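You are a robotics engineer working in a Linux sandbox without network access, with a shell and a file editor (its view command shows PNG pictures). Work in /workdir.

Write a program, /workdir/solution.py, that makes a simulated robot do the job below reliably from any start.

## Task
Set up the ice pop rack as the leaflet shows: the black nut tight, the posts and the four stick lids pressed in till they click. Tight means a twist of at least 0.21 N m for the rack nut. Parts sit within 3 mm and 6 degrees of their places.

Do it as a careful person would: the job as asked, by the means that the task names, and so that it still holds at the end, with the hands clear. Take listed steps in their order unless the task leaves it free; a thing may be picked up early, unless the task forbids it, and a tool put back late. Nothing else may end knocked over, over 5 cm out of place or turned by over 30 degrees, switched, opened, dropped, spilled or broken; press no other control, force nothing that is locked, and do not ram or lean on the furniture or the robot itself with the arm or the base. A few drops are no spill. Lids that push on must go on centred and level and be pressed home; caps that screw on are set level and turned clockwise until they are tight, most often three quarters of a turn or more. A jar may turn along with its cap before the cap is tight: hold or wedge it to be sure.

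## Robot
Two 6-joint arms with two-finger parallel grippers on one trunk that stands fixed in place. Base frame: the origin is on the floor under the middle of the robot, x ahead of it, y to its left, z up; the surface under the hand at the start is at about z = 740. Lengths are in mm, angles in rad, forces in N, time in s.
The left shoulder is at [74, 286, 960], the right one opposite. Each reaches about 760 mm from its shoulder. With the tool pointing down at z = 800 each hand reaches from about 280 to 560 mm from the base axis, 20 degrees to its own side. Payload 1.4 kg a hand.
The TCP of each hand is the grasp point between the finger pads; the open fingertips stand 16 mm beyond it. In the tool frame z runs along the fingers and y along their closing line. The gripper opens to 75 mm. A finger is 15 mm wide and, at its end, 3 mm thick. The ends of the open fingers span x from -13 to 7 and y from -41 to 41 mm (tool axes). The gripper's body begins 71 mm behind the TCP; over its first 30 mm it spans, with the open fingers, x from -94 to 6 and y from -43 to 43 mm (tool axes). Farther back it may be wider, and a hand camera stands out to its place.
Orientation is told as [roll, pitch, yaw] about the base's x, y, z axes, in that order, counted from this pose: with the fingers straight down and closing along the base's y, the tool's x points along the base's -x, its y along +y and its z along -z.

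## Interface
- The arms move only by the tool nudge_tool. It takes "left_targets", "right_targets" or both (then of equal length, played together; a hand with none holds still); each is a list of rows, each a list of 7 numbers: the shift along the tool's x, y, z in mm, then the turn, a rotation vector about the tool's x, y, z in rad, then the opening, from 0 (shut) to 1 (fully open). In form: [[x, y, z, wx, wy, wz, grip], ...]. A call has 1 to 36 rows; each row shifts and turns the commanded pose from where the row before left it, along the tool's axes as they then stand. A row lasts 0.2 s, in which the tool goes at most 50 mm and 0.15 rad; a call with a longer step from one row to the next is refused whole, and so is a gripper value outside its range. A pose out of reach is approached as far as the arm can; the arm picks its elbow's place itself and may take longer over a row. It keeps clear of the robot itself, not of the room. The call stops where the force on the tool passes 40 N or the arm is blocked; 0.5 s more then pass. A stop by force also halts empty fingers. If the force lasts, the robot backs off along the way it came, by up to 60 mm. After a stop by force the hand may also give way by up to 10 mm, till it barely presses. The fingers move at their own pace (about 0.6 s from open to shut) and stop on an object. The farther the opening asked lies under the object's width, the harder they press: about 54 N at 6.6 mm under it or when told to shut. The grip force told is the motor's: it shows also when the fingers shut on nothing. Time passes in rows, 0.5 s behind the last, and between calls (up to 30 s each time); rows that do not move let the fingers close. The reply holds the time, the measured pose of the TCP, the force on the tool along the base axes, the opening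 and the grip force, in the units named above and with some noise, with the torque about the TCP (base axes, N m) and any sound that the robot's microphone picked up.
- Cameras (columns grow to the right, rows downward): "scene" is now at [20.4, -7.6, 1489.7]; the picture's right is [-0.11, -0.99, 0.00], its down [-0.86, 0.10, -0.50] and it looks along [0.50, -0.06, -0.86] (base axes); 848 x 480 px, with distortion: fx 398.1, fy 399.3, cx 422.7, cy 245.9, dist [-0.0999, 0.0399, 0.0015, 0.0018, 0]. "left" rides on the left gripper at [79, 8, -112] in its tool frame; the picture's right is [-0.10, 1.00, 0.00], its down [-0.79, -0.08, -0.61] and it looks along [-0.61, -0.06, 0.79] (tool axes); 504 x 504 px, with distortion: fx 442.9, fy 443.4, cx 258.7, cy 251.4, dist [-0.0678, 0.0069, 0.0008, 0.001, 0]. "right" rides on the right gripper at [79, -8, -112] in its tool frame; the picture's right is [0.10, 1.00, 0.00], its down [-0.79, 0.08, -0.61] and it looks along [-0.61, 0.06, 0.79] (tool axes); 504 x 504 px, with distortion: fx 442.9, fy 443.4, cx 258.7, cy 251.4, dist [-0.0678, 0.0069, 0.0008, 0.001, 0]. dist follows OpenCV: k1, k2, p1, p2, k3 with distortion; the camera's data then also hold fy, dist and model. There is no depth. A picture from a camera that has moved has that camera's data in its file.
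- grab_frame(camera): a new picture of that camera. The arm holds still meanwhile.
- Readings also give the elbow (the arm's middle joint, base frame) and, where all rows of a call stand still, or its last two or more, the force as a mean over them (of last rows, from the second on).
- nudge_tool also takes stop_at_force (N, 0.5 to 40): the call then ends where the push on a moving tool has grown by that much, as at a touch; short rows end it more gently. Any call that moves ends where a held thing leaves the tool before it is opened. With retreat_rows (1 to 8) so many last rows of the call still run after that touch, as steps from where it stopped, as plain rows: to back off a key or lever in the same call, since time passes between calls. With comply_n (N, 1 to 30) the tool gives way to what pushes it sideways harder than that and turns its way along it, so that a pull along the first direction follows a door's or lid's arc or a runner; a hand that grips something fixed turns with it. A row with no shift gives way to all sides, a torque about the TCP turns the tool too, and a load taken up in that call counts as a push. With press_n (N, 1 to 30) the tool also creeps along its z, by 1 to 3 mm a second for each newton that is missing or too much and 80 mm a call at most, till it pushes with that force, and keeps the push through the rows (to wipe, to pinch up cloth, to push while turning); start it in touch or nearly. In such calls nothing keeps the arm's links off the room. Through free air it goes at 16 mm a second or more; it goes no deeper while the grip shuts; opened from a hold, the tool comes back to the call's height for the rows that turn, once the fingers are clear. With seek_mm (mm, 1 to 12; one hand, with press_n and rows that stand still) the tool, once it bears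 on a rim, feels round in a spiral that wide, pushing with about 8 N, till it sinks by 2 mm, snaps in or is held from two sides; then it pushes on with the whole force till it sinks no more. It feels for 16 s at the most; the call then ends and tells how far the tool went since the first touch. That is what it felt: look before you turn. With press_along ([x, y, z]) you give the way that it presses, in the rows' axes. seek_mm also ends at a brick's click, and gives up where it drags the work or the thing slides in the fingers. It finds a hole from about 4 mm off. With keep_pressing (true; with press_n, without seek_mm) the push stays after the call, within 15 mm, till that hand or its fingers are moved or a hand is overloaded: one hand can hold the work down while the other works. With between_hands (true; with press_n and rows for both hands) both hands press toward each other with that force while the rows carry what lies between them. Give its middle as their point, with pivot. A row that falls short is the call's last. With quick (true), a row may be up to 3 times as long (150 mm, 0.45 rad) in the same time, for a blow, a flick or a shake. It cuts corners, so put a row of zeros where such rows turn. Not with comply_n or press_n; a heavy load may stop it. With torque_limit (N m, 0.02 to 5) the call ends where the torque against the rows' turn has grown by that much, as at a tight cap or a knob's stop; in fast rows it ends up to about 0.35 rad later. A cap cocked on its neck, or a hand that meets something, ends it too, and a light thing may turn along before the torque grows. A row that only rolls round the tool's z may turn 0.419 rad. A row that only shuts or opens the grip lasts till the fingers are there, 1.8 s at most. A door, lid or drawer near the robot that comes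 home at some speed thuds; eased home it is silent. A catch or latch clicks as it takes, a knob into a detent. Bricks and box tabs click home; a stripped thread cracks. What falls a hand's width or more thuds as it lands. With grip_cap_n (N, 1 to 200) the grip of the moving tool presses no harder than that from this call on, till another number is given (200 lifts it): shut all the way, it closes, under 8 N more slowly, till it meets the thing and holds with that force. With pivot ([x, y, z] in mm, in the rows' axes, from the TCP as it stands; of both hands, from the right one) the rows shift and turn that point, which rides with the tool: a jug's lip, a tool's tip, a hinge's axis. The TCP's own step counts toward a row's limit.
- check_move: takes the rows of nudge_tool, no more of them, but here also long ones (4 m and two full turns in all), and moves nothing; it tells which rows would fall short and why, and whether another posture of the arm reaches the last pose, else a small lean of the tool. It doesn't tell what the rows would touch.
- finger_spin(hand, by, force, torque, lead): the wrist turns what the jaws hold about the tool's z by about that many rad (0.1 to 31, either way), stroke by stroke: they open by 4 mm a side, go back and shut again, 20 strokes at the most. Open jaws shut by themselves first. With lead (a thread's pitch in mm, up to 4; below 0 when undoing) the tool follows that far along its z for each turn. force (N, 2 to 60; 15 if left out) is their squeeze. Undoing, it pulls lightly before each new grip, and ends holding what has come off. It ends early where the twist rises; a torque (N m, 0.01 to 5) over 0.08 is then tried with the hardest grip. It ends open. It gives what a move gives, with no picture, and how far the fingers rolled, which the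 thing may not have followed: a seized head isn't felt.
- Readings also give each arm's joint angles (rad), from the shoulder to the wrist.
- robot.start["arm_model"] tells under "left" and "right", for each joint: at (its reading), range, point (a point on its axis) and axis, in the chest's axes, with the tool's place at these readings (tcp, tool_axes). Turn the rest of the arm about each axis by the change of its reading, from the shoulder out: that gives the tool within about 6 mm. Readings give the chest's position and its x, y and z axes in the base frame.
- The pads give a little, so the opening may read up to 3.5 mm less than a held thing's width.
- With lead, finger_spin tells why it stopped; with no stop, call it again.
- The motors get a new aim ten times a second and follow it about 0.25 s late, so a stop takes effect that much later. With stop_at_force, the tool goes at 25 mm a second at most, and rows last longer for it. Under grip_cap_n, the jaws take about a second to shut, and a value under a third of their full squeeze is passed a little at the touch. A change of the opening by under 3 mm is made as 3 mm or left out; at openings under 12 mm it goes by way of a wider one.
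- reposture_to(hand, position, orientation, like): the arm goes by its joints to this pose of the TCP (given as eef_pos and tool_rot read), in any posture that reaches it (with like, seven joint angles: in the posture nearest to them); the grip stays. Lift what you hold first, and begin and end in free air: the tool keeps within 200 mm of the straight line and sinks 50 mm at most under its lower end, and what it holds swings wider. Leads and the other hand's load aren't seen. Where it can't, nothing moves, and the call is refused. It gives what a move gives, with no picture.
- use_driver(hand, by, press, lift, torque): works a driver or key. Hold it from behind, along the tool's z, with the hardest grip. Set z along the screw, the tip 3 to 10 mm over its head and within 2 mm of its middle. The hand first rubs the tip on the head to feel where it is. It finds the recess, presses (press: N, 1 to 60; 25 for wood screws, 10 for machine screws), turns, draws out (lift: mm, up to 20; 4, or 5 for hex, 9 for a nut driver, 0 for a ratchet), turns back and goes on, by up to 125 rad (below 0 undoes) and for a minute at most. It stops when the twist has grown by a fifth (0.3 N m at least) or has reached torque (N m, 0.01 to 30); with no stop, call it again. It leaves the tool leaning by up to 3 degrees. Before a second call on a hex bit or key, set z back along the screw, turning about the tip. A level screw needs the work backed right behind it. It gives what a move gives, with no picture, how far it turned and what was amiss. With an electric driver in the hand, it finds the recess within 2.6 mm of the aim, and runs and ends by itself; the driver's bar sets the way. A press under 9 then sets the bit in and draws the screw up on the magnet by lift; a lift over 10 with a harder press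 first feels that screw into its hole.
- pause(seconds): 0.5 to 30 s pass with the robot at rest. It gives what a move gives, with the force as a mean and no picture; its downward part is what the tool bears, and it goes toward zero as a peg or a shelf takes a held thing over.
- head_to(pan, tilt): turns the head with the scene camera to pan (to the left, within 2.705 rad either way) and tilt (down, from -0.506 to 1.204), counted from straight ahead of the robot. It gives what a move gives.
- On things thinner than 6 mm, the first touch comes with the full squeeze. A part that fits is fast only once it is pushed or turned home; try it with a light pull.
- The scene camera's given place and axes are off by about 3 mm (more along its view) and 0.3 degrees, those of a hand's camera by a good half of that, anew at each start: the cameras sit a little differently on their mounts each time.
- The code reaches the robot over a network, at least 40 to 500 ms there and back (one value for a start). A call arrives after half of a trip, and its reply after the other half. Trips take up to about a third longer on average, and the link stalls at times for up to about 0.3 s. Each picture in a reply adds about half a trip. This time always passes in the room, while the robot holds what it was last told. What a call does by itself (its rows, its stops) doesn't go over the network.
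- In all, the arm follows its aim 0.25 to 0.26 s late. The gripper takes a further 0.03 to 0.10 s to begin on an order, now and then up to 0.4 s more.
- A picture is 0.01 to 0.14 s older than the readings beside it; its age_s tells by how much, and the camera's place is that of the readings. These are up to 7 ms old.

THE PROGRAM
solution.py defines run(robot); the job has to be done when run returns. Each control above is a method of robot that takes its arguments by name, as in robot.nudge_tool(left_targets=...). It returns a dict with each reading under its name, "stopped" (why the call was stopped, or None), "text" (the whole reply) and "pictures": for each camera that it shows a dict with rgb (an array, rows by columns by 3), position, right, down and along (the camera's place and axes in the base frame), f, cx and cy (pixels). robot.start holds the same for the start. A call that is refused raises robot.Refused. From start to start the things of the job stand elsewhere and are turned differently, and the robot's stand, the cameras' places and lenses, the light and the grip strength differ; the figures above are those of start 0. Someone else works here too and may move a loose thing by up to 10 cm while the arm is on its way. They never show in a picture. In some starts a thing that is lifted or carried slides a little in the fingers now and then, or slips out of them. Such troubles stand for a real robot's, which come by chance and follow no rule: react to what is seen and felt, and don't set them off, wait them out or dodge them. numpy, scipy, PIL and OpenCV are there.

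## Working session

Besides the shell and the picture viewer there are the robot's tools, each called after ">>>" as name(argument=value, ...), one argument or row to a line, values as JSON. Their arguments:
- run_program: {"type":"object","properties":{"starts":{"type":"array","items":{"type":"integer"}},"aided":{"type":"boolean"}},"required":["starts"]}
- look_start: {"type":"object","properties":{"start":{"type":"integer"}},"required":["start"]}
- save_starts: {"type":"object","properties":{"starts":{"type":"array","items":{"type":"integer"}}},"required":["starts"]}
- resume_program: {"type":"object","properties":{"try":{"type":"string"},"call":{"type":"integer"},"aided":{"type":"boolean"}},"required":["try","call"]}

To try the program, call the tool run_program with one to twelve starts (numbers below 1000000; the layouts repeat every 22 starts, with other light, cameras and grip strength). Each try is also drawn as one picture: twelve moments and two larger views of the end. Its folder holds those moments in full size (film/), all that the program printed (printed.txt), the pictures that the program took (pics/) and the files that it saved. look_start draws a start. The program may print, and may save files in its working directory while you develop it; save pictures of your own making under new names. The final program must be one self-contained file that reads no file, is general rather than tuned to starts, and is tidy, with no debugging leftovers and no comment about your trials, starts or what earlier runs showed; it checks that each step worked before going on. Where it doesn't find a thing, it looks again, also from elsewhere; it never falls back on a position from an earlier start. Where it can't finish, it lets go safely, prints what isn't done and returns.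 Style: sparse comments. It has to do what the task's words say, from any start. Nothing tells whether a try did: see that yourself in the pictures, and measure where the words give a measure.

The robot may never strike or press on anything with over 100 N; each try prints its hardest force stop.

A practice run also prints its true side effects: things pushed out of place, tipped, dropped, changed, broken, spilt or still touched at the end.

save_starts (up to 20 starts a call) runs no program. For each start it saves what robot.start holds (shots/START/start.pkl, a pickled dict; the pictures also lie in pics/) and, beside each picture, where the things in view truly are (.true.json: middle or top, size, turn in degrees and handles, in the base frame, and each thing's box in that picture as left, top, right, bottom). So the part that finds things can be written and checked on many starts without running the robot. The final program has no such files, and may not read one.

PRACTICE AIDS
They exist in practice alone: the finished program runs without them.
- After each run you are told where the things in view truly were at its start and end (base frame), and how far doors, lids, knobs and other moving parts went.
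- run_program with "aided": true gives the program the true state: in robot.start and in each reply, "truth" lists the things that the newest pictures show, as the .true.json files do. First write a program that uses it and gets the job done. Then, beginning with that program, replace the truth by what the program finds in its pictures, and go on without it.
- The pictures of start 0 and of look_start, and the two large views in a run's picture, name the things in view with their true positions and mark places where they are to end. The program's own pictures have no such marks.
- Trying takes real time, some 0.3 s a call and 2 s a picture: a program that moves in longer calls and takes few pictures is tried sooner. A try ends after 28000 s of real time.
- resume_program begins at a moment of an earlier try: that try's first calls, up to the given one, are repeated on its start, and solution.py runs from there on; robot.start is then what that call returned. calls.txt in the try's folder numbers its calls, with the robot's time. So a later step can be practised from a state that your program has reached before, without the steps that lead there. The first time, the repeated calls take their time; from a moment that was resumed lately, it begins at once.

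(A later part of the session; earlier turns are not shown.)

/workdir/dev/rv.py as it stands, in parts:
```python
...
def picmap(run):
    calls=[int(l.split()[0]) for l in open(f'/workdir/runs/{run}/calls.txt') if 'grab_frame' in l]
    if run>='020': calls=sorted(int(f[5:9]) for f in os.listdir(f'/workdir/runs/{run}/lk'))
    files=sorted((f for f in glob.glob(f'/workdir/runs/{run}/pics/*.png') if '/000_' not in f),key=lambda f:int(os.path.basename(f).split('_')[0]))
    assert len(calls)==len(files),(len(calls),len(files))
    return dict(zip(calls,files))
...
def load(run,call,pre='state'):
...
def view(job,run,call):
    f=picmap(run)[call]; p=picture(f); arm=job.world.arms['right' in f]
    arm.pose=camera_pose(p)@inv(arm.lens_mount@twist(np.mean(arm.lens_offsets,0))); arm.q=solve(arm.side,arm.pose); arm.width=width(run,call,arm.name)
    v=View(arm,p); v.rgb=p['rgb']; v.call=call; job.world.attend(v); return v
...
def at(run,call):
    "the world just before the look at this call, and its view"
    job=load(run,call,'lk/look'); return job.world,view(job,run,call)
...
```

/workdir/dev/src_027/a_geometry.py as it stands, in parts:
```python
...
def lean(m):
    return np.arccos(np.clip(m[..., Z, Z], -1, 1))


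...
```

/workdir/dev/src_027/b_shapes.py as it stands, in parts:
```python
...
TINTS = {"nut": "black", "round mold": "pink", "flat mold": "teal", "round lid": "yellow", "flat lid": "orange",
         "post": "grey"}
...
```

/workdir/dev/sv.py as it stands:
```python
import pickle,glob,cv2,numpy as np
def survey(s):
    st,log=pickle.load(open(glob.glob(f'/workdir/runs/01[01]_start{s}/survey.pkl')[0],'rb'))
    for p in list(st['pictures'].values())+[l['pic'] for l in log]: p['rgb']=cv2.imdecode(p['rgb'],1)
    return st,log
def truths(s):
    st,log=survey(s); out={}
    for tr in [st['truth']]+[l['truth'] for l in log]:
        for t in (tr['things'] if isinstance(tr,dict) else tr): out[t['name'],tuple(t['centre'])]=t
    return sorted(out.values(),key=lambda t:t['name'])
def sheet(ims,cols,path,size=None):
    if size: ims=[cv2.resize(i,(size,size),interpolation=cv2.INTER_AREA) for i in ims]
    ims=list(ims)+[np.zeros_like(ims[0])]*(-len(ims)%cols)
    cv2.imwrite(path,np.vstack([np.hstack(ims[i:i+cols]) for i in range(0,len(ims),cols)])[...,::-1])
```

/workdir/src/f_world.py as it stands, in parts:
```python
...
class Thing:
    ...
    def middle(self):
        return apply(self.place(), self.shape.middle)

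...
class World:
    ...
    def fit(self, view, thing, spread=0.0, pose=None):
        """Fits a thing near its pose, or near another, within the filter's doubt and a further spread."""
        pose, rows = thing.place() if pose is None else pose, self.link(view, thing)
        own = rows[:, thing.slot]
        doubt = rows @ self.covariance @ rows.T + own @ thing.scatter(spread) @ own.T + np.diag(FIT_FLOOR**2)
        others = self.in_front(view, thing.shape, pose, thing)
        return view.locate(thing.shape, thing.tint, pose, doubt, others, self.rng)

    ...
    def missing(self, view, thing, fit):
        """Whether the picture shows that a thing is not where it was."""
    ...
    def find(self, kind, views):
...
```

```bash
cd /workdir; cat src/c_arm.py; cat dev/rv.py; cat /tmp/r114.py; cat /tmp/col.py; cat dev/ed.py; cat dev/build.sh; cat dev/par.sh; cat dev/tail.py
```

```text
# ---------------------------------------------------------------- arms

OPEN = 75.0
PARKED = np.array([-0.9, -0.1, 1.9, 1.2, np.pi / 2, 0.0])

# How an arm truly differs from its readings: its mount, joint zeros, sag under weight, the camera's
# mount, and a remainder that holds only near the posture of the last picture.
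MOUNT, ZEROS, SAG, LENS, LOCAL = slice(0, 6), slice(6, 12), slice(12, 16), slice(16, 22), slice(22, 28)
ERROR_MEAN = np.r_[0, 0, 0, 0, -0.012, 0, np.zeros(6), 0.0007, 0.002, 0.009, 0.016, 0, 0, -1, np.zeros(9)]
ERROR_SPREAD = np.r_[11, 8, 8, rad([0.4, 0.5, 0.4]), rad([0.7, 0.7, 0.7, 3.2, 3.2, 3.2]), 0.0005, 0.002, 0.005, 0.008,
                     1.2, 1.2, 1.2, rad([0.2] * 3), 0.7, 0.7, 0.7, rad([0.16] * 3)]
JOINT_GIVE = rad([0.13, 0.13, 0.13, 3.5, 3.5, 3.5])  # per N m


def camera_pose(picture):
    u, _, v = np.linalg.svd(np.c_[picture["right"], picture["down"], picture["along"]])
    pose = shift(*picture["position"])
    pose[:3, :3] = u @ v
    return pose


def straight(a, b):
    """Closely spaced poses from a to b."""
    v = untwist(inv(a) @ b)
    return a @ twist(np.linspace(0, 1, int(max(norm(v[:3]) / 2, norm(v[3:]) / 0.006)) + 25)[:, None] * v)


def paced(poses, step):
    """Picks rows from closely spaced poses: at most step mm apart, easing in and out."""
    distance, angle = apart(poses[:-1], poses[1:])
    effort = np.r_[0, np.cumsum(np.maximum(distance, angle * 330))] / step
    if effort[-1] < 0.5:
        return poses[-1:]
    shares = np.cumsum([0.5] + [1] * int(np.ceil(max(effort[-1] - 1.4, 0))) + [0.6, 0.3])
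    return poses[np.minimum(np.searchsorted(effort, effort[-1] * shares / shares[-1] - 1e-9), len(poses) - 1)]


def between(a, b, step):
    return np.linspace(a, b, int(np.abs(b - a).max() / step) + 2)


class Arm:
    def __init__(self, robot, name):
        self.robot, self.name, self.side = robot, name, 1 if name == "left" else -1
        self.slot = np.arange(len(ERROR_MEAN)) + (name == "right") * len(ERROR_MEAN)
        self.heard, self.held_width = "", 0.0
        self.held = self.grasp = self.taken = None
        self.read(robot.start)
        self.command, self.opening = self.pose, OPEN
        self.lead = self.free_lead = np.zeros(6)
        self.lens = robot.start["pictures"][name]
        self.lens_mount, self.lens_offsets = inv(self.pose) @ camera_pose(self.lens), [np.zeros(6)]
        self.error, self.anchor = ERROR_MEAN.copy(), self.q

    def read(self, reply):
        self.pose = shift(*reply[self.name + "_eef_pos"])
        self.pose[:3, :3] = Rotation.from_euler("xyz", reply[self.name + "_tool_rot"]).as_matrix() @ DOWN[:3, :3]
        self.q = solve(self.side, self.pose)
        self.force = np.array(reply[self.name + "_ft_force"], float)
        self.torque = np.array(reply[self.name + "_torque"], float)
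        self.width = reply[self.name + "_grip_width"]
        text = reply.get("text", "")
        self.stopped = bool(reply.get("stopped")) or "out of reach" in text
        self.cornered = "would meet the robot's body" in text
        self.heard += " ".join(line for line in text.split("\n") if line.startswith("heard"))

    def picture(self):
        """Takes a picture; its camera's place also tells where the arm has come to rest."""
        picture = self.robot.grab_frame(camera=self.name)["pictures"][self.name]
        camera = camera_pose(picture)
        self.lens_offsets.append(untwist(inv(self.pose @ self.lens_mount) @ camera))
        self.pose = camera @ inv(self.lens_mount @ twist(np.mean(self.lens_offsets, 0)))
        self.q = solve(self.side, self.pose)
        return picture

    def mount(self):
        return about(shoulder(self.side), twist(self.error[MOUNT]))

    def sag(self, q):
        return np.r_[0, self.error[SAG], 0] * gravity_torques(self.side, q)

    def frames(self, q):
        return self.mount() @ chain(self.side, q + self.error[ZEROS])

    def nearness(self, q):
        return np.exp(-norm(q - self.anchor) / 0.8)

    def local(self, q):
        return self.lens_mount @ twist(self.nearness(q) * self.error[LOCAL]) @ inv(self.lens_mount)

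    def tool(self, q=None):
        """The true pose of the tool at the joint readings q."""
        q = self.q if q is None else q
        return self.frames(q + self.sag(q))[6] @ self.local(q)

    def eye(self):
        """The camera's pose in the tool's frame."""
        return self.lens_mount @ twist(self.error[LENS])

    def sensitivity(self, q, point):
        """How each of the errors shifts and turns a point that rides with the camera."""
        def turning(centres, axes):
            return np.c_[np.cross(axes, point - centres), axes].T

        def floating(pose):
            return np.c_[np.r_[pose[:3, :3], np.zeros((3, 3))], turning(pose[:3, 3], pose[:3, :3].T)]

        joints, camera = turning(*joint_lines(self.side, self.frames(q))), floating(self.tool(q) @ self.eye())
        sagging = (joints * gravity_torques(self.side, q))[:, 1:5]
        return np.c_[floating(shift(*shoulder(self.side))), joints, sagging, camera, camera]

    def rough_joints(self, tools):
        return solve(self.side, inv(self.mount()) @ tools) - self.error[ZEROS]

    def joints(self, tool):
        """The joint readings at which the tool truly has this pose."""
        q = self.rough_joints(tool)
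        for _ in range(2):
            q = self.rough_joints(tool @ inv(self.local(q))) - self.sag(q)
        return q

    def reaches(self, tool):
        return slack(self.joints(tool)) > 0

    def balls(self, q, hand):
        """Balls round the forearm and wrist, and those of hand (given in the tool's frame)."""
        frames = self.frames(q)
        parts = [carry(frames[..., k, :, :], np.array([[*at, r]])) for k, at, r in ARM_BALLS]
        camera = (88, 8 * self.side, -122, 17)
        return np.concatenate(parts + [carry(frames[..., 6, :, :], np.vstack([camera, hand]))], -2)

    def hand(self, sway=0.0):
        """Balls round the hand and what it holds, which may turn in the jaws by so many rad."""
        balls = hand_balls(max(self.width, self.opening))
        if not self.held:
            return balls
        load = carry(self.held.pose, self.held.shape.balls)
        load[:, 3] += sway * np.maximum(norm(load[:, :3] - PAD, axis=1) - 40, 0)
        return np.vstack([balls, load])

    def shut(self):
        return self.width < 0.8

    def holding(self):
        """Whether the jaws still stand as they did on taking the part."""
        return self.held and not self.shut() and abs(self.width - self.held_width) < 5

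    def squared(self, pose):
        """A held part's pose, keeping only the slide and the turn that the shut jaws allow."""
        off = untwist(shift(*-PAD) @ pose @ self.grasp @ shift(*PAD))
        return about(PAD, twist(off * [1, 0, 1, 0, 1, 0])) @ inv(self.grasp)

    def clicked(self):
        return "snap" in self.heard

    def play(self, poses, **options):
        """Commands these poses, one to a row, within the joints' ranges. False if the move was stopped."""
        poses = chain(self.side, np.clip(solve(self.side, np.array(poses)), LOW + 0.005, HIGH - 0.005))[:, 6]
        for first in range(0, len(poses), 36):
            goals = poses[first:first + 36]
            steps = untwist(inv(np.array([self.command, *goals[:-1]])) @ goals)
            rows = [[*step, self.opening / OPEN] for step in steps.tolist()]
            try:
                self.read(self.robot.nudge_tool(**{self.name + "_targets": rows}, **options))
            except self.robot.Refused as refusal:
                raise Setback(f"a move was refused: {refusal}") from None
            self.command = self.pose if self.stopped else goals[-1]
            if self.stopped:
                return False
        return True

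    def travel(self, route):
        """Goes through free air by way of these postures."""
        legs = [chain(self.side, between(a, b, 0.004))[:, 6] for a, b in zip([self.q, *route], route)]
        fading = np.linspace(1, 0, len(legs[0]))[:, None] * untwist(inv(legs[0][0]) @ self.command)
        goal, legs[0] = legs[-1][-1], legs[0] @ twist(fading)
        self.play([pose for leg in legs for pose in paced(leg, 42)])
        miss = apart(self.pose, goal)[0]
        if miss > (14 if self.held else 8):
            self.command = self.pose
        self.settle()
        self.free_lead = self.lead
        if self.stopped or miss > 30:
            raise Setback(f"the {self.name} arm was stopped on its way")

    def settle(self):
        """Notes how far the command has to lead the tool in free air."""
        self.lead = solve(self.side, self.command) - self.q

    def command_for(self, tool):
        return chain(self.side, self.joints(tool) + self.lead)[6]

    def follow(self, tools, **options):
        return self.play([self.command_for(tool) for tool in tools], **options)

    def slide(self, tool, step=20, **options):
        """Leads the command straight to a true pose, whatever holds the tool back."""
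        return self.play(paced(straight(self.command, self.command_for(tool)), step), **options)

    def near(self, tool, step, within):
        """Goes straight to a true pose and corrects until it is about that close; False if it cannot."""
        if not self.reaches(tool):
            return False
        for _ in range(4):
            distance, angle = apart(self.tool(), tool)
            if distance + 90 * angle < within:
                break
            self.settle()
            if not self.slide(tool, step) or apart(self.command, chain(self.side, self.q + self.free_lead)[6])[0] > 7:
                self.lead = self.free_lead
                self.relax()
                return False
        self.settle()
        return True

    def reach(self, tool, step, within):
        if not self.near(tool, step, within):
            raise Setback(f"the {self.name} arm is held back")

    def relax(self):
        """Takes back the push of a tool that is in touch."""
        self.play(paced(straight(self.command, chain(self.side, self.q + self.lead)[6]), 8))

    def wiggle(self):
        """How far the tool follows a gentle wiggle of 12 mm."""
        middle, ends = shift(z=1) @ self.command, []
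        for side in (6, -6, 0):
            self.play(paced(straight(self.command, middle @ shift(y=side)), 4))
            ends.append(self.tool())
        return apart(*ends[:2])[0]

    def grip(self, opening, force=200):
        self.opening = float(np.clip(opening, 0, OPEN))
        self.play([self.command], grip_cap_n=force)

    def yielding(self, q, force):
        """How far the joints give when the tool pushes with this force."""
        frames = chain(self.side, q)
        points, axes = joint_lines(self.side, frames)
        return JOINT_GIVE * (np.cross(frames[..., 6:, :3, 3] - points, force) * axes).sum(-1) / 1000


"rebuild views of a run: job = load(run, state); v = view(job, run, call)"
from h import *
import json, re, os, pickle
def picmap(run):
    calls=[int(l.split()[0]) for l in open(f'/workdir/runs/{run}/calls.txt') if 'grab_frame' in l]
    if run>='020': calls=sorted(int(f[5:9]) for f in os.listdir(f'/workdir/runs/{run}/lk'))
    files=sorted((f for f in glob.glob(f'/workdir/runs/{run}/pics/*.png') if '/000_' not in f),key=lambda f:int(os.path.basename(f).split('_')[0]))
    assert len(calls)==len(files),(len(calls),len(files))
    return dict(zip(calls,files))
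def picture(f):
    p=json.load(open(f[:-3]+'json')); p['rgb']=cv2.imread(f)[...,::-1].copy(); return p
def width(run,call,name):
    w=75.
    for l in open(f'/workdir/runs/{run}/log.txt'):
        m=re.match(r'\s*(\d+) +\S+ +- (.) .* w ([\d.]+)',l)
        if m and int(m[1])<call and m[2]==name[0]: w=float(m[3])
    return w
def load(run,call,pre='state'):
    st=pickle.load(open(f'/workdir/runs/{run}/{pre}_{call:04d}.pkl','rb'))
    start={'pictures':{n:picture(f'/workdir/runs/{run}/pics/000_{n}.png') for n in ('left','right')}}
    for n in ('left','right'): start.update({n+'_eef_pos':[300,0,950],n+'_tool_rot':[0,0,0],n+'_ft_force':[0,0,0],n+'_torque':[0,0,0],n+'_grip_width':75})
    job=Job(Fake(start)); w=job.world
    for a,d in zip(w.arms,st['arms']): a.__dict__.update(d)
    w.covariance,w.seated,w.lost=np.float64(st['cov']),st['seated'],st['lost']
    if 'scenery' in st: w.scenery=np.float32(st['scenery'])+740
    w.things=[Thing(*t[:3]) for t in st['things']]
    for t,rec in zip(w.things,st['things']):
        if len(rec)>3 and rec[3]: t.holder=w.arms[rec[3]=='right']; t.holder.held=t
    if w.things: w.rack.shape=rack_shape(w.seated)
    return job
def view(job,run,call):
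    f=picmap(run)[call]; p=picture(f); arm=job.world.arms['right' in f]
    arm.pose=camera_pose(p)@inv(arm.lens_mount@twist(np.mean(arm.lens_offsets,0))); arm.q=solve(arm.side,arm.pose); arm.width=width(run,call,arm.name)
    v=View(arm,p); v.rgb=p['rgb']; v.call=call; job.world.attend(v); return v
def show(items,path='/tmp/m.png',cols=3):
    ims=[]
    for v,poses in items:
        im=v.rgb[:400].copy()
        for k,(shape,pose) in enumerate(poses): draw(v,im,shape,pose,col=[(255,0,0),(0,0,255),(0,200,0),(255,255,0)][k%4])
        cv2.putText(im,str(v.call),(5,392),0,.8,(255,255,0),2); ims.append(im)
    sheet(ims,min(cols,len(ims)),path)
def at(run,call):
    "the world just before the look at this call, and its view"
    job=load(run,call,'lk/look'); return job.world,view(job,run,call)
def crop(v,poses,box,k=3):
    x0,y0,x1,y1=box; im=cv2.resize(v.rgb,None,fx=k,fy=k,interpolation=cv2.INTER_CUBIC)
    for n,(shape,pose) in enumerate(poses): draw(v,im,shape,pose,col=[(255,0,0),(0,0,255),(255,255,0)][n%3],k=k)
    return im[y0*k:y1*k,x0*k:x1*k]
import sys; sys.path.insert(0,'/workdir/dev')
from rv import *
run='027_start114'
job=load(run,26); ims=[]
for c in sorted(picmap(run))[:12]:
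    v=view(job,run,c)
    for p in ([574,467,790],[422,503,790]):
        uv=v.pixels(np.array(p,float))
        if 0<uv[0]<504 and 0<uv[1]<374:
            u,w_=np.int32(uv); 
            rgb=np.float32(v.rgb)/255; rail=rgb[RAIL_ROW+66:,150:400].mean((0,1))
            hsv=cv2.cvtColor(np.minimum(rgb*RAIL_TINT*rail.mean()/rail,1),cv2.COLOR_RGB2HSV)
            print(c,v.arm.name,uv,'rail',rail*255,np.median(hsv[w_-4:w_+4,u-4:u+4].reshape(-1,3),0), 'tablehue',np.median(hsv[v.tints['table']],0))
    im=v.rgb.copy(); m=v.rgb.copy(); m[v.tints['pink']]=(255,0,0); m[v.tints['orange']]=(0,255,0)
    if v.arm.name=="left": ims+= [im,m]
sheet(ims[:8],4,'/tmp/m.png')
import sys; sys.path.insert(0,'/workdir/dev')
from rv import *
import collections
def gather(run,name,step=1):
    data=collections.defaultdict(list)
    for c,f in list(picmap(run).items())[12::step]:
        if name not in f: continue
        w,v=at(run,c)
        rgb=np.float32(v.rgb)/255; rail=rgb[RAIL_ROW+66:,150:400].mean((0,1)); bal=np.minimum(rgb*RAIL_TINT*rail.mean()/rail,1)
        for t in w.things:
            if t.kind in ('round lid','flat lid','round mold','flat mold') and t.holder in (None,v.arm):
                fit=w.fit(v,t)
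                if fit.share>0.8 and fit.score>0.4:
                    m=grow(v.silhouette(t.shape,fit.pose),-2)&v.clear
                    data[t.kind].append(np.c_[rgb[m],bal[m]])
    return {k:np.vstack(a) for k,a in data.items()}
out={}
for run,name,step in (('027_start114','left',1),('021_start49','right',3),('026_start21','right',3)):
    if not os.path.isdir(f'/workdir/runs/{run}/lk'): continue
    d=gather(run,name,step); out[run]=d
    for k,a in d.items():
        hsv=cv2.cvtColor(a[None,:,3:].copy(),cv2.COLOR_RGB2HSV)[0]
        print(run,k,len(a))
        for lo,hi in ((0,.3),(.3,.45),(.45,.6),(.6,.7),(.7,.8),(.8,.87),(.87,.93),(.93,.97),(.97,1.01)):
            m=(a[:,1]>=lo)&(a[:,1]<hi)
            if m.sum()>60: print('  G',lo,hi,m.sum(),'raw',np.median(a[m,:3],0)*255,'hue',np.percentile(hsv[m,0],[10,50,90]).round(),'sat',np.percentile(hsv[m,1],[10,50,90]))
pickle.dump(out,open('/tmp/col.pkl','wb'))
B, C, D, E, F, G, H = ["/workdir/src/%s.py" % n for n in "b_shapes c_arm d_space e_view f_world g_plan h_job".split()]
A = "/workdir/src/a_geometry.py"
def sub(path, old, new):
    s = open(path).read(); assert s.count(old) == 1, (path, old, s.count(old))
    open(path, "w").write(s.replace(old, new))
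def cut(path, start, end, new):
    s = open(path).read(); assert s.count(start) == 1, (start, s.count(start)); a = s.index(start); b = s.index(end, a) if end else len(s)
    open(path, "w").write(s[:a] + new + s[b:])
cd /workdir; cat src/[a-z]_*.py $@ > solution.py; python -c "import solution" ; wc -l solution.py; date
export OMP_NUM_THREADS=1 OPENBLAS_NUM_THREADS=1
python $1 0 1 2 3 4 5 6 7 8 9 > o0.txt 2>&1 & python $1 10 11 12 13 14 15 16 17 18 19 > o1.txt 2>&1; wait; cat o0.txt o1.txt


# ================= development only =================
import os, pickle, time, traceback
np.set_printoptions(suppress=True, linewidth=200, precision=1)
_S = dict(calls=0, t=0.0, looks=0, depth=0)
_F = open("log.txt", "w", buffering=1)
def L(*a): print("%3d %5.1f" % (_S["calls"], _S["t"]), "  " * _S["depth"], *a, file=_F)
def _name(a):
    if isinstance(a, Thing): return "%s%s l%.0f" % (a.kind, a.middle(), np.degrees(lean(a.place())))
    if isinstance(a, Arm): return a.name
    if isinstance(a, Plan): return "%s %s w%.0f pitch%.0f skew%d cost%.1f" % (_name(a.thing), a.arm.name, a.width, np.degrees(np.arccos(-a.grasp[2, 2])), a.skew, a.cost)
    if isinstance(a, Berth): return "%s%s l%.0f" % (a.host.kind if a.host else "table", a.pose[:3, 3], np.degrees(lean(a.pose)))
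    if isinstance(a, np.ndarray): return str(a.shape)
    return str(a)[:40]
def _wrap(cls, name):
    f = getattr(cls, name)
    def g(self, *a, **k):
        L("%s.%s" % (cls.__name__[0], name), *map(_name, a)); _S["depth"] += 1
        try: return f(self, *a, **k)
        except Setback as e:
            if not hasattr(e, "told"): e.told = 1; L("!! SETBACK", e)
            raise
        finally: _S["depth"] -= 1
    setattr(cls, name, g)
for _n in "survey scan pick put lower press set_down let_go screw tighten install make_room check".split(): _wrap(Job, _n)
_wrap(World, "lose")
class _Robot:
    def __init__(s, r): s.r, s.start, s.Refused = r, r.start, r.Refused
    def __getattr__(s, n):
        def call(**k):
            _S["calls"] += 1; r = getattr(s.r, n)(**k); _S["t"] = r.get("time", _S["t"]); _S["reply"] = r
            if "truth" in r: _S["truth"] = r["truth"]
            return r
        return call
_play = Arm.play
def play(self, poses, **o):
    self.heard, old = "", self.heard; ok = _play(self, poses, **o)
    t = self.tool(); d = untwist(self.command @ inv(self.pose))[3:]
    L("-", self.name[0], len(poses), "at", t[:3, 3], "lag", self.command[:3, 3] - self.pose[:3, 3], np.degrees(d), "F", self.force, "Tz %.2f w %.1f" % (self.torque[2], self.width),
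      *(["held", self.held.place()[:3, 3]] if self.held else []), *(["%s=%s" % (k[:6], v) for k, v in o.items()]), self.heard, (_S["reply"].get("stopped") or "")[:150], *[l[:150] for l in _S["reply"]["text"].split("\n") if "out of reach" in l])
    self.heard = old + self.heard
    return ok
Arm.play = play
_look, _regain = World.look, World.regain
def regain(self, view, thing, old):
    p = thing.middle(); r = _regain(self, view, thing, old)
    if r: L("  regained", thing.kind, thing.middle() - p, "was %.2f" % old.score)
    else: _S["bad"].append("%s %.2f/%.2f" % (thing.kind, old.score, old.share))
    return r
def look(self, arm):
    t0 = time.process_time(); _S["bad"] = []; before = {t: inv(arm.tool()) @ t.place() for t in self.things}
    os.makedirs("lk", exist_ok=True)
    pickle.dump(dict(arms=[{k: getattr(a, k) for k in _ARM + ["grasp", "taken"] if k != "lens"} for a in self.arms], cov=np.float32(self.covariance), seated=self.seated, lost=self.lost,
                     things=[(t.kind, t.pose, t.slot, t.holder and t.holder.name) for t in self.things]), open("lk/look_%04d.pkl" % (_S["calls"] + 1), "wb"))
    v = _look(self, arm); _S["looks"] += 1; im = np.array(_S["reply"]["pictures"][arm.name]["rgb"])[:400].copy()
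    for t in self.things:
        if t.holder in (None, arm):
            o, _ = v.outline(t.shape, t.place(), self.in_front(v, t.shape, t.place(), t), 150)
            for p in v.pixels(apply(t.place(), o.points)): cv2.circle(im, tuple(np.int32(p * 8)), 5, (255, 0, 0) if t in v.used else (0, 0, 255), -1, cv2.LINE_AA, 3)
    os.makedirs("ov", exist_ok=True); cv2.putText(im, str(_S["calls"]), (5, 392), 0, 0.8, (255, 255, 0), 2)
    cv2.imwrite("ov/%04d.jpg" % _S["calls"], im[..., ::-1], [cv2.IMWRITE_JPEG_QUALITY, 88])
    L("look %.1fs" % (time.process_time() - t0), *["%s %.2f d%.1f;" % (t.kind, s, norm(apply(before[t], t.shape.middle) - apply(inv(arm.tool()), t.middle()))) for t, s in v.used.items()], *(["BAD", *_S["bad"]] if _S["bad"] else []))
    return v
World.look, World.regain = look, regain
_track, _identify = World.track, World.identify
def track(self, view, thing):
    old = thing.pose
    try: _track(self, view, thing)
    finally:
        d = untwist(shift(*-PAD) @ thing.pose @ inv(old) @ shift(*PAD))
        if norm(d[:3]) > 2.5 or norm(d[3:]) > 0.05: L("  tracked", d[:3], np.degrees(d[3:]))
def identify(self, kind, *a):
    r = _identify(self, kind, *a)
    if r and self.scenery.min() < 741 and _S["calls"] > 30: L("  identified", _name(self.things[-1]), self.things[-1].pose[:3, 2] * 100)
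    return r
World.track, World.identify = track, identify
_ARM = "error anchor command lead free_lead opening lens lens_mount lens_offsets held_width".split()
def _save(job):
    w = job.world
    pickle.dump(dict(arms=[{k: getattr(a, k) for k in _ARM} for a in w.arms], cov=w.covariance, scenery=np.float16(w.scenery - 740), seated=w.seated, lost=w.lost,
                     things=[(t.kind, t.pose, t.slot) for t in w.things]), open("state_%04d.pkl" % _S["calls"], "wb"))
    L("STATE", [(k, x) for k, x in w.seated][-1:], "cpu %.0f" % time.process_time())
def _load(robot, path):
    st = pickle.load(open(path, "rb")); robot.start = {**robot.start, "pictures": {n: a["lens"] for n, a in zip(("left", "right"), st["arms"])}}
    job = Job(robot); w = job.world
    for a, d in zip(w.arms, st["arms"]): a.__dict__.update(d)
    w.covariance, w.scenery, w.seated, w.lost = st["cov"], np.float32(st["scenery"]) + 740, st["seated"], st["lost"]
    w.things = [Thing(k, p, s) for k, p, s in st["things"]]; w.rack.shape = rack_shape(w.seated)
    return job
_install, _survey = Job.install, Job.survey
def install(self, kind):
    _install(self, kind); _save(self)
def survey(self):
    _survey(self)
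    for t in self.world.things: L("found", _name(t))
    _save(self)
Job.install, Job.survey = install, survey
_run = run
def run(robot):
    robot = _Robot(robot)
    try:
        if RESUME:
            _S["calls"] = int(RESUME[-8:-4]); job = _load(robot, RESUME)
            try: resumed(job)
            except Setback as e: print("Not done", e)
            job.persist(job.park)
        else: _run(robot)
    except Exception:
        L(traceback.format_exc()); print(traceback.format_exc()[-200:])
    L("END cpu %.0f looks %d rss %d" % (time.process_time(), _S["looks"], __import__("resource").getrusage(0).ru_maxrss / 1024))
def resumed(job):
    job.persist(job.make_room) if not job.world.seated else 0
    for kind in SEATS:
        for _ in job.world.open_seats(kind): job.persist(job.install, kind)
RESUME = None
```

```bash
cd /workdir; cat dev/h.py; cat dev/v5.py; cat dev/m1.py; ls runs | tail -15; ls runs/027_start114 | head -30; cat runs/027_start114/printed.txt; grep -n "lose\|SETBACK\|found" runs/027_start114/log.txt | head -80
```

```text
"offline harness"
import sys,time; sys.path.insert(0,'/workdir/dev')
import glob
exec('\n'.join(open(f).read() for f in sorted(glob.glob('/workdir/src/[a-z]_*.py'))))
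from sv import *
np.set_printoptions(suppress=True,linewidth=170,precision=2)
class Fake:
    def __init__(s,st): s.start=st
def draw(view,im,shape,pose,others=(),col=(255,0,0),k=1):
    o,_=view.outline(shape,pose,others,500)
    for p in view.pixels(apply(pose,o.points)): cv2.circle(im,tuple(np.int32(((p+.5)*k-.5)*8)),5,col,-1,cv2.LINE_AA,3)
NAMES={'mold plate':'plate','round pop mold':'round mold','flat pop mold':'flat mold','rack post':'post','rack nut':'nut','round stick lid':'round lid','flat stick lid':'flat lid','rack base':'base'}
from v2 import *
import v2
def evaluate(s):
    t0=time.time(); w,views=load(s); out=[]
    for kind in ('base','mold board','lid board','plate'):
        if not w.find_flat(kind,views): out.append('NO '+kind)
    if not w.all('base'): return w,views,out
    w.digest(views,w.things)

    for kind in TINTS: w.find(kind,views)
    if len(w.all('post'))!=2 or max(lean(t.pose) for t in w.all('post'))>.1: out.append('POSTS')
    ps=w.all('post'); w.things=[t for t in w.things if t not in ps]; w.things+=ps[:1]; w.find_loose_posts(views); out+=['LYING %s'%t.middle() for t in w.all('post') if lean(t.pose)>.2]; w.things=[t for t in w.things if t.kind!='post']
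    T=[t for t in truths(s) if t['name'] not in('ice pop rack leaflet','plate rest','rack post') and NAMES.get(t['name'],t['name']) in SHAPES]
    b=w.all('base')[0]; tb=[t for t in T if t['name']=='rack base'][0]
    A=shift(*tb['centre'][:2],0)@spin(Z,(rad(tb['yaw'])-np.arctan2(b.pose[1,0],b.pose[0,0])+np.pi/2)%np.pi-np.pi/2)@shift(*-b.middle()[:2],0)
    left=list(w.things); errs=[]
    for t in T:
        k=NAMES.get(t['name'],t['name']); c=[(norm(apply(A,x.middle())-t['centre']),i) for i,x in enumerate(left) if x.kind==k]
        if not c or min(c)[0]>30: out.append(f'MISS {k} {t["centre"]} {t["tilt"]}'); continue
        x=left.pop(min(c)[1]); e=apply(A,x.middle())-t['centre']; dt=np.degrees(lean(x.pose))-t['tilt']; errs.append(norm(e))
        if norm(e)>9 or abs(dt)>5: out.append(f'{k} e{e.round(0)} tilt{dt:.0f} n{sum(x in v.used for v in views)}')
    out+=[f'EXTRA {x.kind} {x.middle().round()}' for x in left]
    return w,views,[f'{time.time()-t0:.0f}s med {np.median(errs):.1f}']+out
if __name__=='__main__':
    for s in map(int,sys.argv[1:]):
        w,views,out=evaluate(s); print(s,'; '.join(out),flush=True)
    if len(sys.argv)==2: show(w,views)
# kinematic mock: exercises the job logic without vision
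from p1 import *
import types,pickle
class Mock:
    class Refused(Exception): pass
    def __init__(s,st):
        s.start=st; s.r={k:v for k,v in st.items() if k!='pictures'}; s.t=0; s.calls=0; s.turned=0; s.gap=(1e9,); s.press=0; s.carry=[]
        s.pose={n:Arm(s,n).pose for n in('left','right')}
    def nudge_tool(s,left_targets=None,right_targets=None,**k):
        n='left' if left_targets else 'right'; rows=np.array(left_targets or right_targets); a=s.job.world.arms[n=='right']; r=s.r
        assert len(rows)<=36 and norm(rows[:,:3],axis=1).max()<=50 and norm(rows[:,3:6],axis=1).max()<=.15,rows
        for row in rows:
            s.pose[n]=s.pose[n]@twist(row[:6]); q=solve(a.side,s.pose[n])
            if a.held:
                p=apply(a.tool(q)@a.held.pose,a.held.shape.middle); s.carry.append((a.held.kind,*(p-s.job.world.rack.middle())[:2],p[2]-740,norm(row[:3])))
            if slack(q)<-.03: print('LIMIT',n,q,[f.name for f in traceback.extract_stack()[-6:-2]])
        P=s.pose[n]; r[n+'_eef_pos']=P[:3,3]; r[n+'_tool_rot']=Rotation.from_matrix(P[:3,:3]@DOWN[:3,:3]).as_euler('xyz')
        r[n+'_grip_width']=rows[-1,6]*75 or s.width-1.2; r['stopped']=None; r['text']=''; r[n+'_ft_force']=[0,0,0]
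        if 'press' in [f.name for f in traceback.extract_stack()]: r['text']='heard: snap'
        tight='tighten' in [f.name for f in traceback.extract_stack()]
        if 'torque_limit' in k or tight:
            s.turned+=norm(rows[:,3:6],axis=1).sum()
            if s.turned>37.5 and not tight: r['stopped']='torque'
        r[n+'_torque']=[0,0,max(s.turned-37.5,0)*.5*tight]
        if 'screw' in [f.name for f in traceback.extract_stack()] and not rows[-1,6]: r[n+'_grip_width']=28.6
        s.t+=.2*len(rows)+.8; s.calls+=1
        return r
import traceback
def look(self,arm):
    self.robot.t+=.4; self.robot.looks+=1; return types.SimpleNamespace(used={t:.9 for t in self.things})
World.look=look; World.turn_round=lambda *a: None; Arm.wiggle=lambda self: 0
_pick=Job.pick; _put=Job.put; _drive=Job.drive;_rec=Job.install
def pick(self,plan):
    self.world.robot.width=plan.width; OUT.append('%s %s%s%.0f'%(plan.thing.kind.replace('round ','r').replace('flat ','f'),plan.arm.name[0].upper(),'~'*int(plan.skew>0),np.degrees(np.arccos(-plan.grasp[2,2])))); _pick(self,plan)
def install(self,kind):
    try: _rec(self,kind)
    except Setback as e: OUT.append('!!'+str(e)); raise
Job.pick=pick; Job.install=install
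if __name__=='__main__':
  for s in map(int,sys.argv[1:]):
    w=world(s); w.seated=[]; m=Mock(w.robot.start); m.looks=0; job=m.job=Job(m); w.robot=m; job.world=w; OUT=[]; t0=time.time()
    for a in w.arms: a.robot=m
    job.survey=lambda:None
    try: job.work(); job.park()
    except Exception as e: OUT.append('FAIL '+repr(e))
    print(s,'rss',__import__('resource').getrusage(0).ru_maxrss//1024,'cpu %.0f sim %.0f calls %d looks %d'%(time.time()-t0,m.t,m.calls,m.looks),', '.join(OUT),flush=True); pickle.dump(m.carry,open('/tmp/carry%d.pkl'%s,'wb'))
026_start105
026_start106
026_start107
026_start20
026_start21
027_start100
027_start103
027_start105
027_start110
027_start111
027_start112
027_start113
027_start114
027_start115
027_start116
calls.txt
film
film.png
lk
log.txt
ov
pics
printed.txt
solution.py
state_0026.pkl
state_0128.pkl
state_0152.pkl
state_0183.pkl
state_0330.pkl
state_0436.pkl
state_0457.pkl
state_0482.pkl
state_0508.pkl
state_0538.pkl
Not done: round mold, flat mold, flat mold, round lid, round lid, flat lid, flat lid (a round mold was not found).
29: 26  49.4  found base[469.2  54.2 792.9] l0
30: 26  49.4  found mold board[416.4 334.  754.8] l0
31: 26  49.4  found lid board[ 469.2 -263.1  773.1] l0
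32: 26  49.4  found plate[603.6  52.5 756.5] l0
33: 26  49.4  found plate rest[603.6  52.5 747. ] l0
34: 26  49.4  found nut[348.1 156.1 751. ] l0
35: 26  49.4  found flat mold[326.9  -3.8 784.5] l0
36: 26  49.4  found flat mold[537.4 316.4 790.5] l0
37: 26  49.4  found round lid[ 609.2 -260.4  762.9] l109
38: 26  49.4  found round lid[ 315.1 -107.3  758.6] l110
39: 26  49.4  found flat lid[567.6  -6.  761.6] l98
40: 26  49.4  found post[336.5 331.6 793.4] l0
41: 26  49.4  found post[334.9 381.5 793.4] l0
70: 48 124.5      W.lose flat lid[ 422.1 -226.1  805. ] l0
218:173 368.3        W.lose flat lid[644.8 -62.6 759. ] l107
388:330 670.2      W.lose flat lid[662.1 -55.7 759. ] l106
394:332 676.1      W.lose flat lid[ 424.1 -225.5  805.2] l0
399:336 681.8      W.lose round mold[422.5 504.8 782.8] l0
471:403 868.6      W.lose flat lid[ 424.2 -225.7  805.4] l0
481:410 888.7    !! SETBACK a round mold was not found
483:410 888.7    !! SETBACK a round mold was not found
485:410 888.7    !! SETBACK a round mold was not found
490:413 904.2      W.lose flat lid[ 424.8 -224.7  805.6] l0
520:436 944.0  found base[467.9  53.1 797.3] l0
521:436 944.0  found mold board[415.7 332.9 755. ] l0
522:436 944.0  found lid board[ 471.4 -263.4  773.1] l0
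523:436 944.0  found plate rest[603.6  51.9 746.9] l0
524:436 944.0  found round mold[421.4 502.6 785.4] l0
525:436 944.0  found flat mold[327.7  -3.8 783.7] l0
526:436 944.0  found flat mold[536.6 315.8 789.5] l0
527:436 944.0  found round lid[ 316.8 -107.7  760.4] l110
528:436 944.0  found round lid[ 609.6 -259.5  764.7] l109
558:457 1003.7    !! SETBACK a round mold was not found
560:457 1003.7    !! SETBACK a round mold was not found
562:457 1003.7    !! SETBACK a round mold was not found
596:482 1052.4  found base[467.8  53.4 797.3] l0
597:482 1052.4  found mold board[415.6 333.1 755. ] l0
598:482 1052.4  found lid board[ 471.6 -263.2  773.1] l0
599:482 1052.4  found plate rest[603.7  52.2 746.9] l0
600:482 1052.4  found flat mold[535.6 314.8 791.4] l0
601:482 1052.4  found flat mold[328.2  -3.2 782.6] l0
602:482 1052.4  found round lid[ 317.  -107.7  762.2] l110
603:482 1052.4  found round lid[ 609.5 -259.7  762.9] l110
604:482 1052.4  found flat lid[ 424.4 -225.7  805.6] l0
605:482 1052.4  found flat lid[661.6 -54.7 758.4] l107
608:482 1052.4    !! SETBACK a round mold was not found
610:482 1052.4    !! SETBACK a round mold was not found
612:482 1052.4    !! SETBACK a round mold was not found
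614:482 1052.4    !! SETBACK a round mold was not found
619:485 1071.9      W.lose flat lid[ 424.3 -225.8  805.5] l0
649:508 1116.4  found base[467.7  53.6 797.3] l0
650:508 1116.4  found mold board[415.5 333.2 755.1] l0
651:508 1116.4  found lid board[ 471.4 -263.1  773.1] l0
652:508 1116.4  found plate rest[603.6  52.3 746.8] l0
653:508 1116.4  found flat mold[535.1 314.6 791.5] l0
654:508 1116.4  found flat mold[327.2  -3.7 784.4] l0
655:508 1116.4  found round lid[ 317.6 -107.8  759.6] l111
656:508 1116.4  found round lid[ 610.9 -259.5  761.9] l109
657:508 1116.4  found flat lid[662.1 -56.3 758.5] l106
666:512 1143.8    !! SETBACK a round mold was not found
668:512 1143.8    !! SETBACK a round mold was not found
670:512 1143.8    !! SETBACK a round mold was not found
672:512 1143.8    !! SETBACK a round mold was not found
681:519 1162.7      W.lose flat lid[662.1 -56.  758.7] l106
706:538 1199.8  found base[467.7  53.7 797.3] l0
707:538 1199.8  found mold board[415.4 333.2 755.1] l0
708:538 1199.8  found lid board[ 471.5 -263.1  773.1] l0
709:538 1199.8  found plate rest[603.6  52.3 746.8] l0
710:538 1199.8  found flat mold[327.8  -3.6 783.1] l0
711:538 1199.8  found round lid[ 317.1 -107.8  761. ] l110
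712:538 1199.8  found round lid[ 609.5 -259.3  765.5] l110
713:538 1199.8  found flat lid[ 425.1 -225.9  804.2] l0
719:541 1240.1      W.lose flat lid[ 425.1 -225.9  804.2] l0
750:567 1298.0      W.lose flat lid[ 423.6 -225.5  806.2] l0
761:574 1314.5    !! SETBACK a round mold was not found
```

```bash
cd /workdir; cat > /tmp/s114.py <<'EOF'
import sys; sys.path.insert(0,'/workdir/dev')
from rv import *
run='027_start114'
pm=picmap(run); calls=sorted(pm)
for st in (26,436,482):
    job=load(run,st); w=job.world
    cs=[c for c in calls if c<=st][-12:]
    views=[view(job,run,c) for c in cs]
    w.things=[t for t in w.things if t.kind not in TINTS]
    for kind in TINTS: w.find(kind,views)
    print(st,[(t.kind,t.middle().round(),round(np.degrees(lean(t.pose)))) for t in w.things if t.kind in TINTS])
items=[]
for c in (48,173,330,332,336,403,413,485,519,541):
    w,v=at(run,c); out=[]
    for t in w.things:
        if t.kind in ('flat lid','round mold','round lid','flat mold') and not t.holder:
            f=w.fit(v,t)
            if f.share>0.3: out.append('%s %.2f/%.2f %s'%(t.kind,f.score,f.share,'MISSING'*w.missing(v,t,f)))
    print(c,v.arm.name,out)
    m=v.rgb[:400].copy(); m[v.tints['orange'][:400]]=(255,0,0); m[v.tints['yellow'][:400]]=(0,160,0);m[v.tints['pink'][:400]]=(200,0,200)
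    items+=[v.rgb[:400].copy(),m]
sheet(items[:12],4,'/tmp/m.png')
EOF
python /tmp/s114.py
```

```text
26 [('nut', array([348., 157., 751.]), 0), ('round mold', array([423., 504., 785.]), 0), ('round mold', array([576., 468., 783.]), 0), ('flat mold', array([327.,  -4., 785.]), 0), ('flat mold', array([538., 317., 790.]), 0), ('round lid', array([ 316., -107.,  763.]), 111), ('round lid', array([ 610., -260.,  764.]), 109), ('flat lid', array([567.,  -6., 763.]), 98), ('flat lid', array([645., -62., 760.]), 107), ('post', array([337., 332., 793.]), 0), ('post', array([335., 382., 793.]), 0)]
436 [('round mold', array([574., 466., 785.]), 0), ('round mold', array([422., 503., 785.]), 0), ('flat mold', array([328.,  -4., 784.]), 0), ('flat mold', array([536., 316., 790.]), 0), ('round lid', array([ 317., -108.,  760.]), 110), ('round lid', array([ 609., -260.,  765.]), 109), ('flat lid', array([ 424., -226.,  805.]), 0), ('flat lid', array([661., -56., 760.]), 107)]
482 [('round mold', array([572., 467., 785.]), 0), ('flat mold', array([535., 315., 791.]), 0), ('flat mold', array([328.,  -3., 783.]), 0), ('round lid', array([ 317., -108.,  762.]), 110), ('round lid', array([ 610., -260.,  763.]), 110), ('flat lid', array([ 424., -226.,  806.]), 0), ('flat lid', array([661., -55., 759.]), 107)]Traceback (most recent call last):
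  File "/tmp/s114.py", line 18, in <module>
    if f.share>0.3: out.append('%s %.2f/%.2f %s'%(t.kind,f.score,f.share,'MISSING'*w.missing(v,t,f)))
                                                                         ~~~~~~~~~^~~~~~~~~~~~~~~~~
TypeError: can't multiply sequence by non-int of type 'numpy.bool'
```

```bash
cd /workdir; sed -i "s/'MISSING'\*w.missing(v,t,f)/'MISSING'*int(w.missing(v,t,f))/; s/^for st in (26,436,482):/for st in ():/" /tmp/s114.py; python /tmp/s114.py
```

```text
48 left ['flat mold 0.87/0.58 ', 'round lid 0.89/1.00 ', 'flat lid 0.61/0.82 ']
173 left ['flat lid 0.22/0.56 ']
330 left ['round lid 0.86/0.48 ', 'flat lid 0.72/0.55 ']
332 left ['flat mold 0.82/0.40 ', 'round lid 0.70/1.00 ', 'round lid 0.84/0.57 ', 'flat lid 0.62/0.80 ']
336 left ['flat mold 0.59/0.75 ', 'round mold 0.76/1.00 ']
403 left ['flat mold 0.70/0.39 ', 'round lid 0.67/1.00 ', 'flat lid 0.75/0.86 ']
413 left ['flat mold 0.85/1.00 ', 'round lid 0.70/1.00 ', 'flat lid 0.59/0.85 ']
485 left ['round lid 0.66/0.95 ', 'flat lid 0.42/0.85 ']
519 left ['flat lid 0.52/1.00 ']
541 left ['round lid 0.83/0.73 ', 'round lid 0.57/1.00 ', 'flat lid 0.44/0.88 ']
```

View /tmp/m.png

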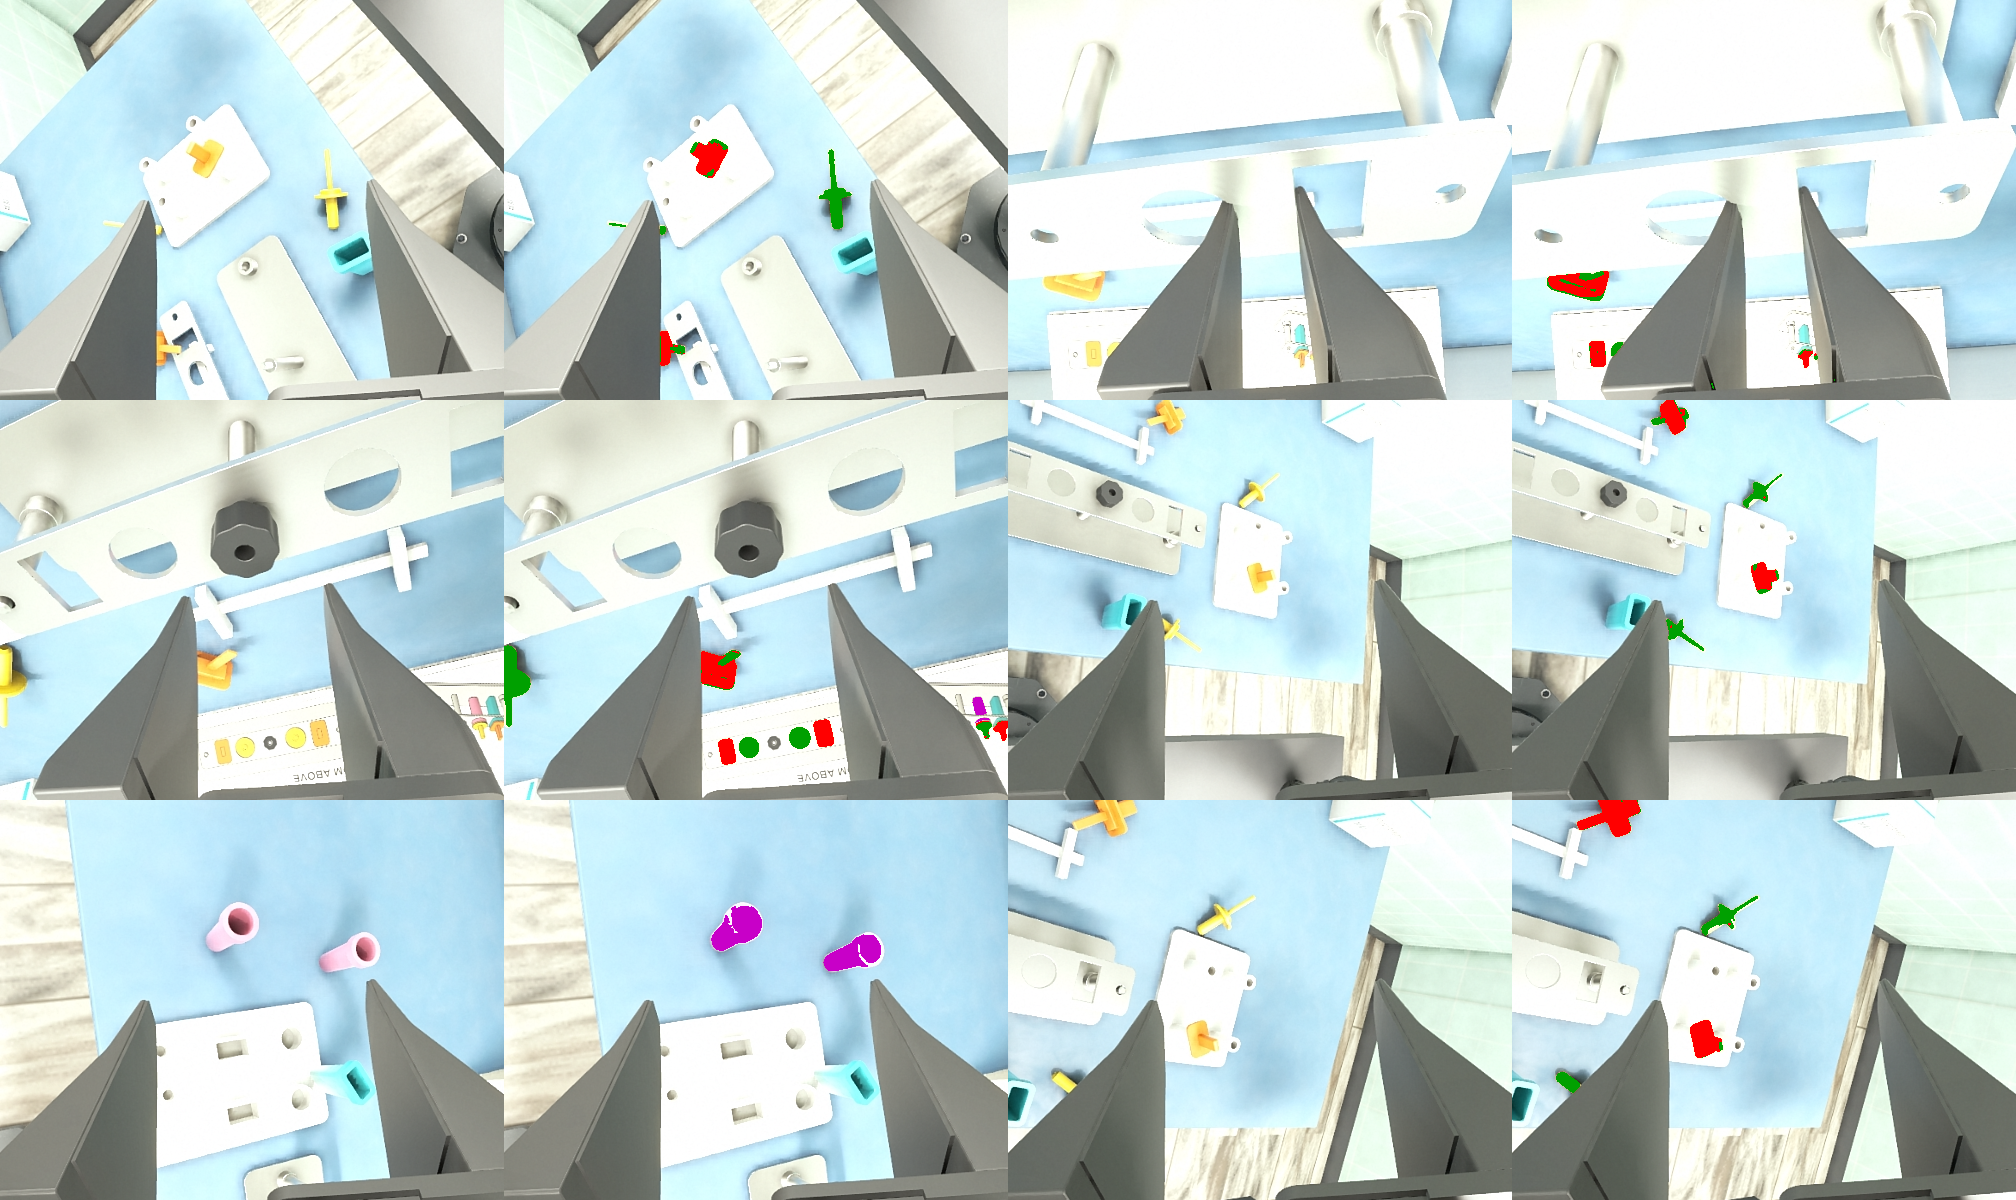

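```bash
cd /workdir; head -30 src/a_geometry.py; grep -n "rack.middle" src/*.py; grep -n "def rack_shape" -A22 src/b_shapes.py; grep -n "^SEATS" -B6 -A14 src/b_shapes.py; awk 'length>120{print FILENAME": "FNR}' src/*.py
```

```text
"""Sets up the ice pop rack: posts, plate, nut, molds and lids, in the leaflet's order.

The hand cameras find the parts by fitting their shapes to edges; the same fits calibrate the arms.
Lengths are in mm, angles in rad, poses are 4 x 4 matrices.
"""

import heapq
from collections import namedtuple
from functools import cache, cached_property

import cv2
import numpy as np
from scipy.linalg import block_diag
from scipy.spatial.transform import Rotation

TABLE = 740.0
DOWN = np.diag([-1.0, 1.0, -1.0, 1.0])
X, Y, Z = range(3)
rad = np.radians
norm = np.linalg.norm


class Setback(Exception):
    """A step did not work and has to be planned again."""


# ---------------------------------------------------------------- poses


def identity(shape):
src/f_world.py:494:        behind = CELLS[::2, ::2, X] - self.rack.middle()[X]
src/f_world.py:525:        away = points - self.rack.middle()
src/f_world.py:530:        rack = self.rack.middle()
src/g_plan.py:128:    x, y = lattice(np.arange(max(world.rack.middle()[X] - 130, 250), world.rack.middle()[X] + 220, 45),
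src/g_plan.py:129:                   world.rack.middle()[Y] + np.arange(-600, 601, 45))
src/h_job.py:408:                and norm(thing.middle() - self.world.rack.middle()) < 330]
173:def rack_shape(seated):
174-    parts = [b for kind, x in seated for b in moved(SHAPES[kind].blocks, x, SEATS[kind].z)]
175-    return Shape(SHAPES["base"].blocks + parts)
176-
177-
178-@cache
179-def held_shape(kind, width):
180-    """A flat lid gives while it is held by the edges of its handle."""
181-    if kind == "flat lid" and 12 < width < 17:
182-        return Shape(SHAPES[kind].blocks, np.diag([1, width / 17, 1]))
183-    return SHAPES[kind]
184-
185-
186-def is_round(kind):
187-    return np.isscalar(SHAPES[kind].blocks[0].section)
188-
189-
190-def on_plane(kind, pose):
191-    return shift(z=-apply(pose, SHAPES[kind].corners)[:, Z].min()) @ pose
192-
193-
194-@cache
195-def rests(kind):
155-TINTS = {"nut": "black", "round mold": "pink", "flat mold": "teal", "round lid": "yellow", "flat lid": "orange",
156-         "post": "grey"}
157-
158-# Places on the base, in the leaflet's order: x and z when seated, how far above that the part is let go, the
159-# heights above that at which it has to find an opening, and the height under which it counts as in.
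160-Seat = namedtuple("Seat", "xs z drop gates stall")
161:SEATS = {
162-    "post": Seat((-POST_X, POST_X), 10, 2.5, (8.5,), 4),
163-    "plate": Seat((0.0,), 88, 0, (18, 9.5), 3.5),
164-    "nut": Seat((0.0,), 93, 7, (6,), 4.5),
165-    "round mold": Seat((-ROUND_X, ROUND_X), 17, 8, (68,), 20),
166-    "flat mold": Seat((-FLAT_X, FLAT_X), 17, 8, (68,), 20),
167-    "round lid": Seat((-ROUND_X, ROUND_X), 97.9, 2, (55, 4), 1.5),
168-    "flat lid": Seat((-FLAT_X, FLAT_X), 97.9, 2, (55, 4), 1.5),
169-}
170-CLICKING = ("post", "round lid", "flat lid")
171-
172-
173-def rack_shape(seated):
174-    parts = [b for kind, x in seated for b in moved(SHAPES[kind].blocks, x, SEATS[kind].z)]
175-    return Shape(SHAPES["base"].blocks + parts)
```

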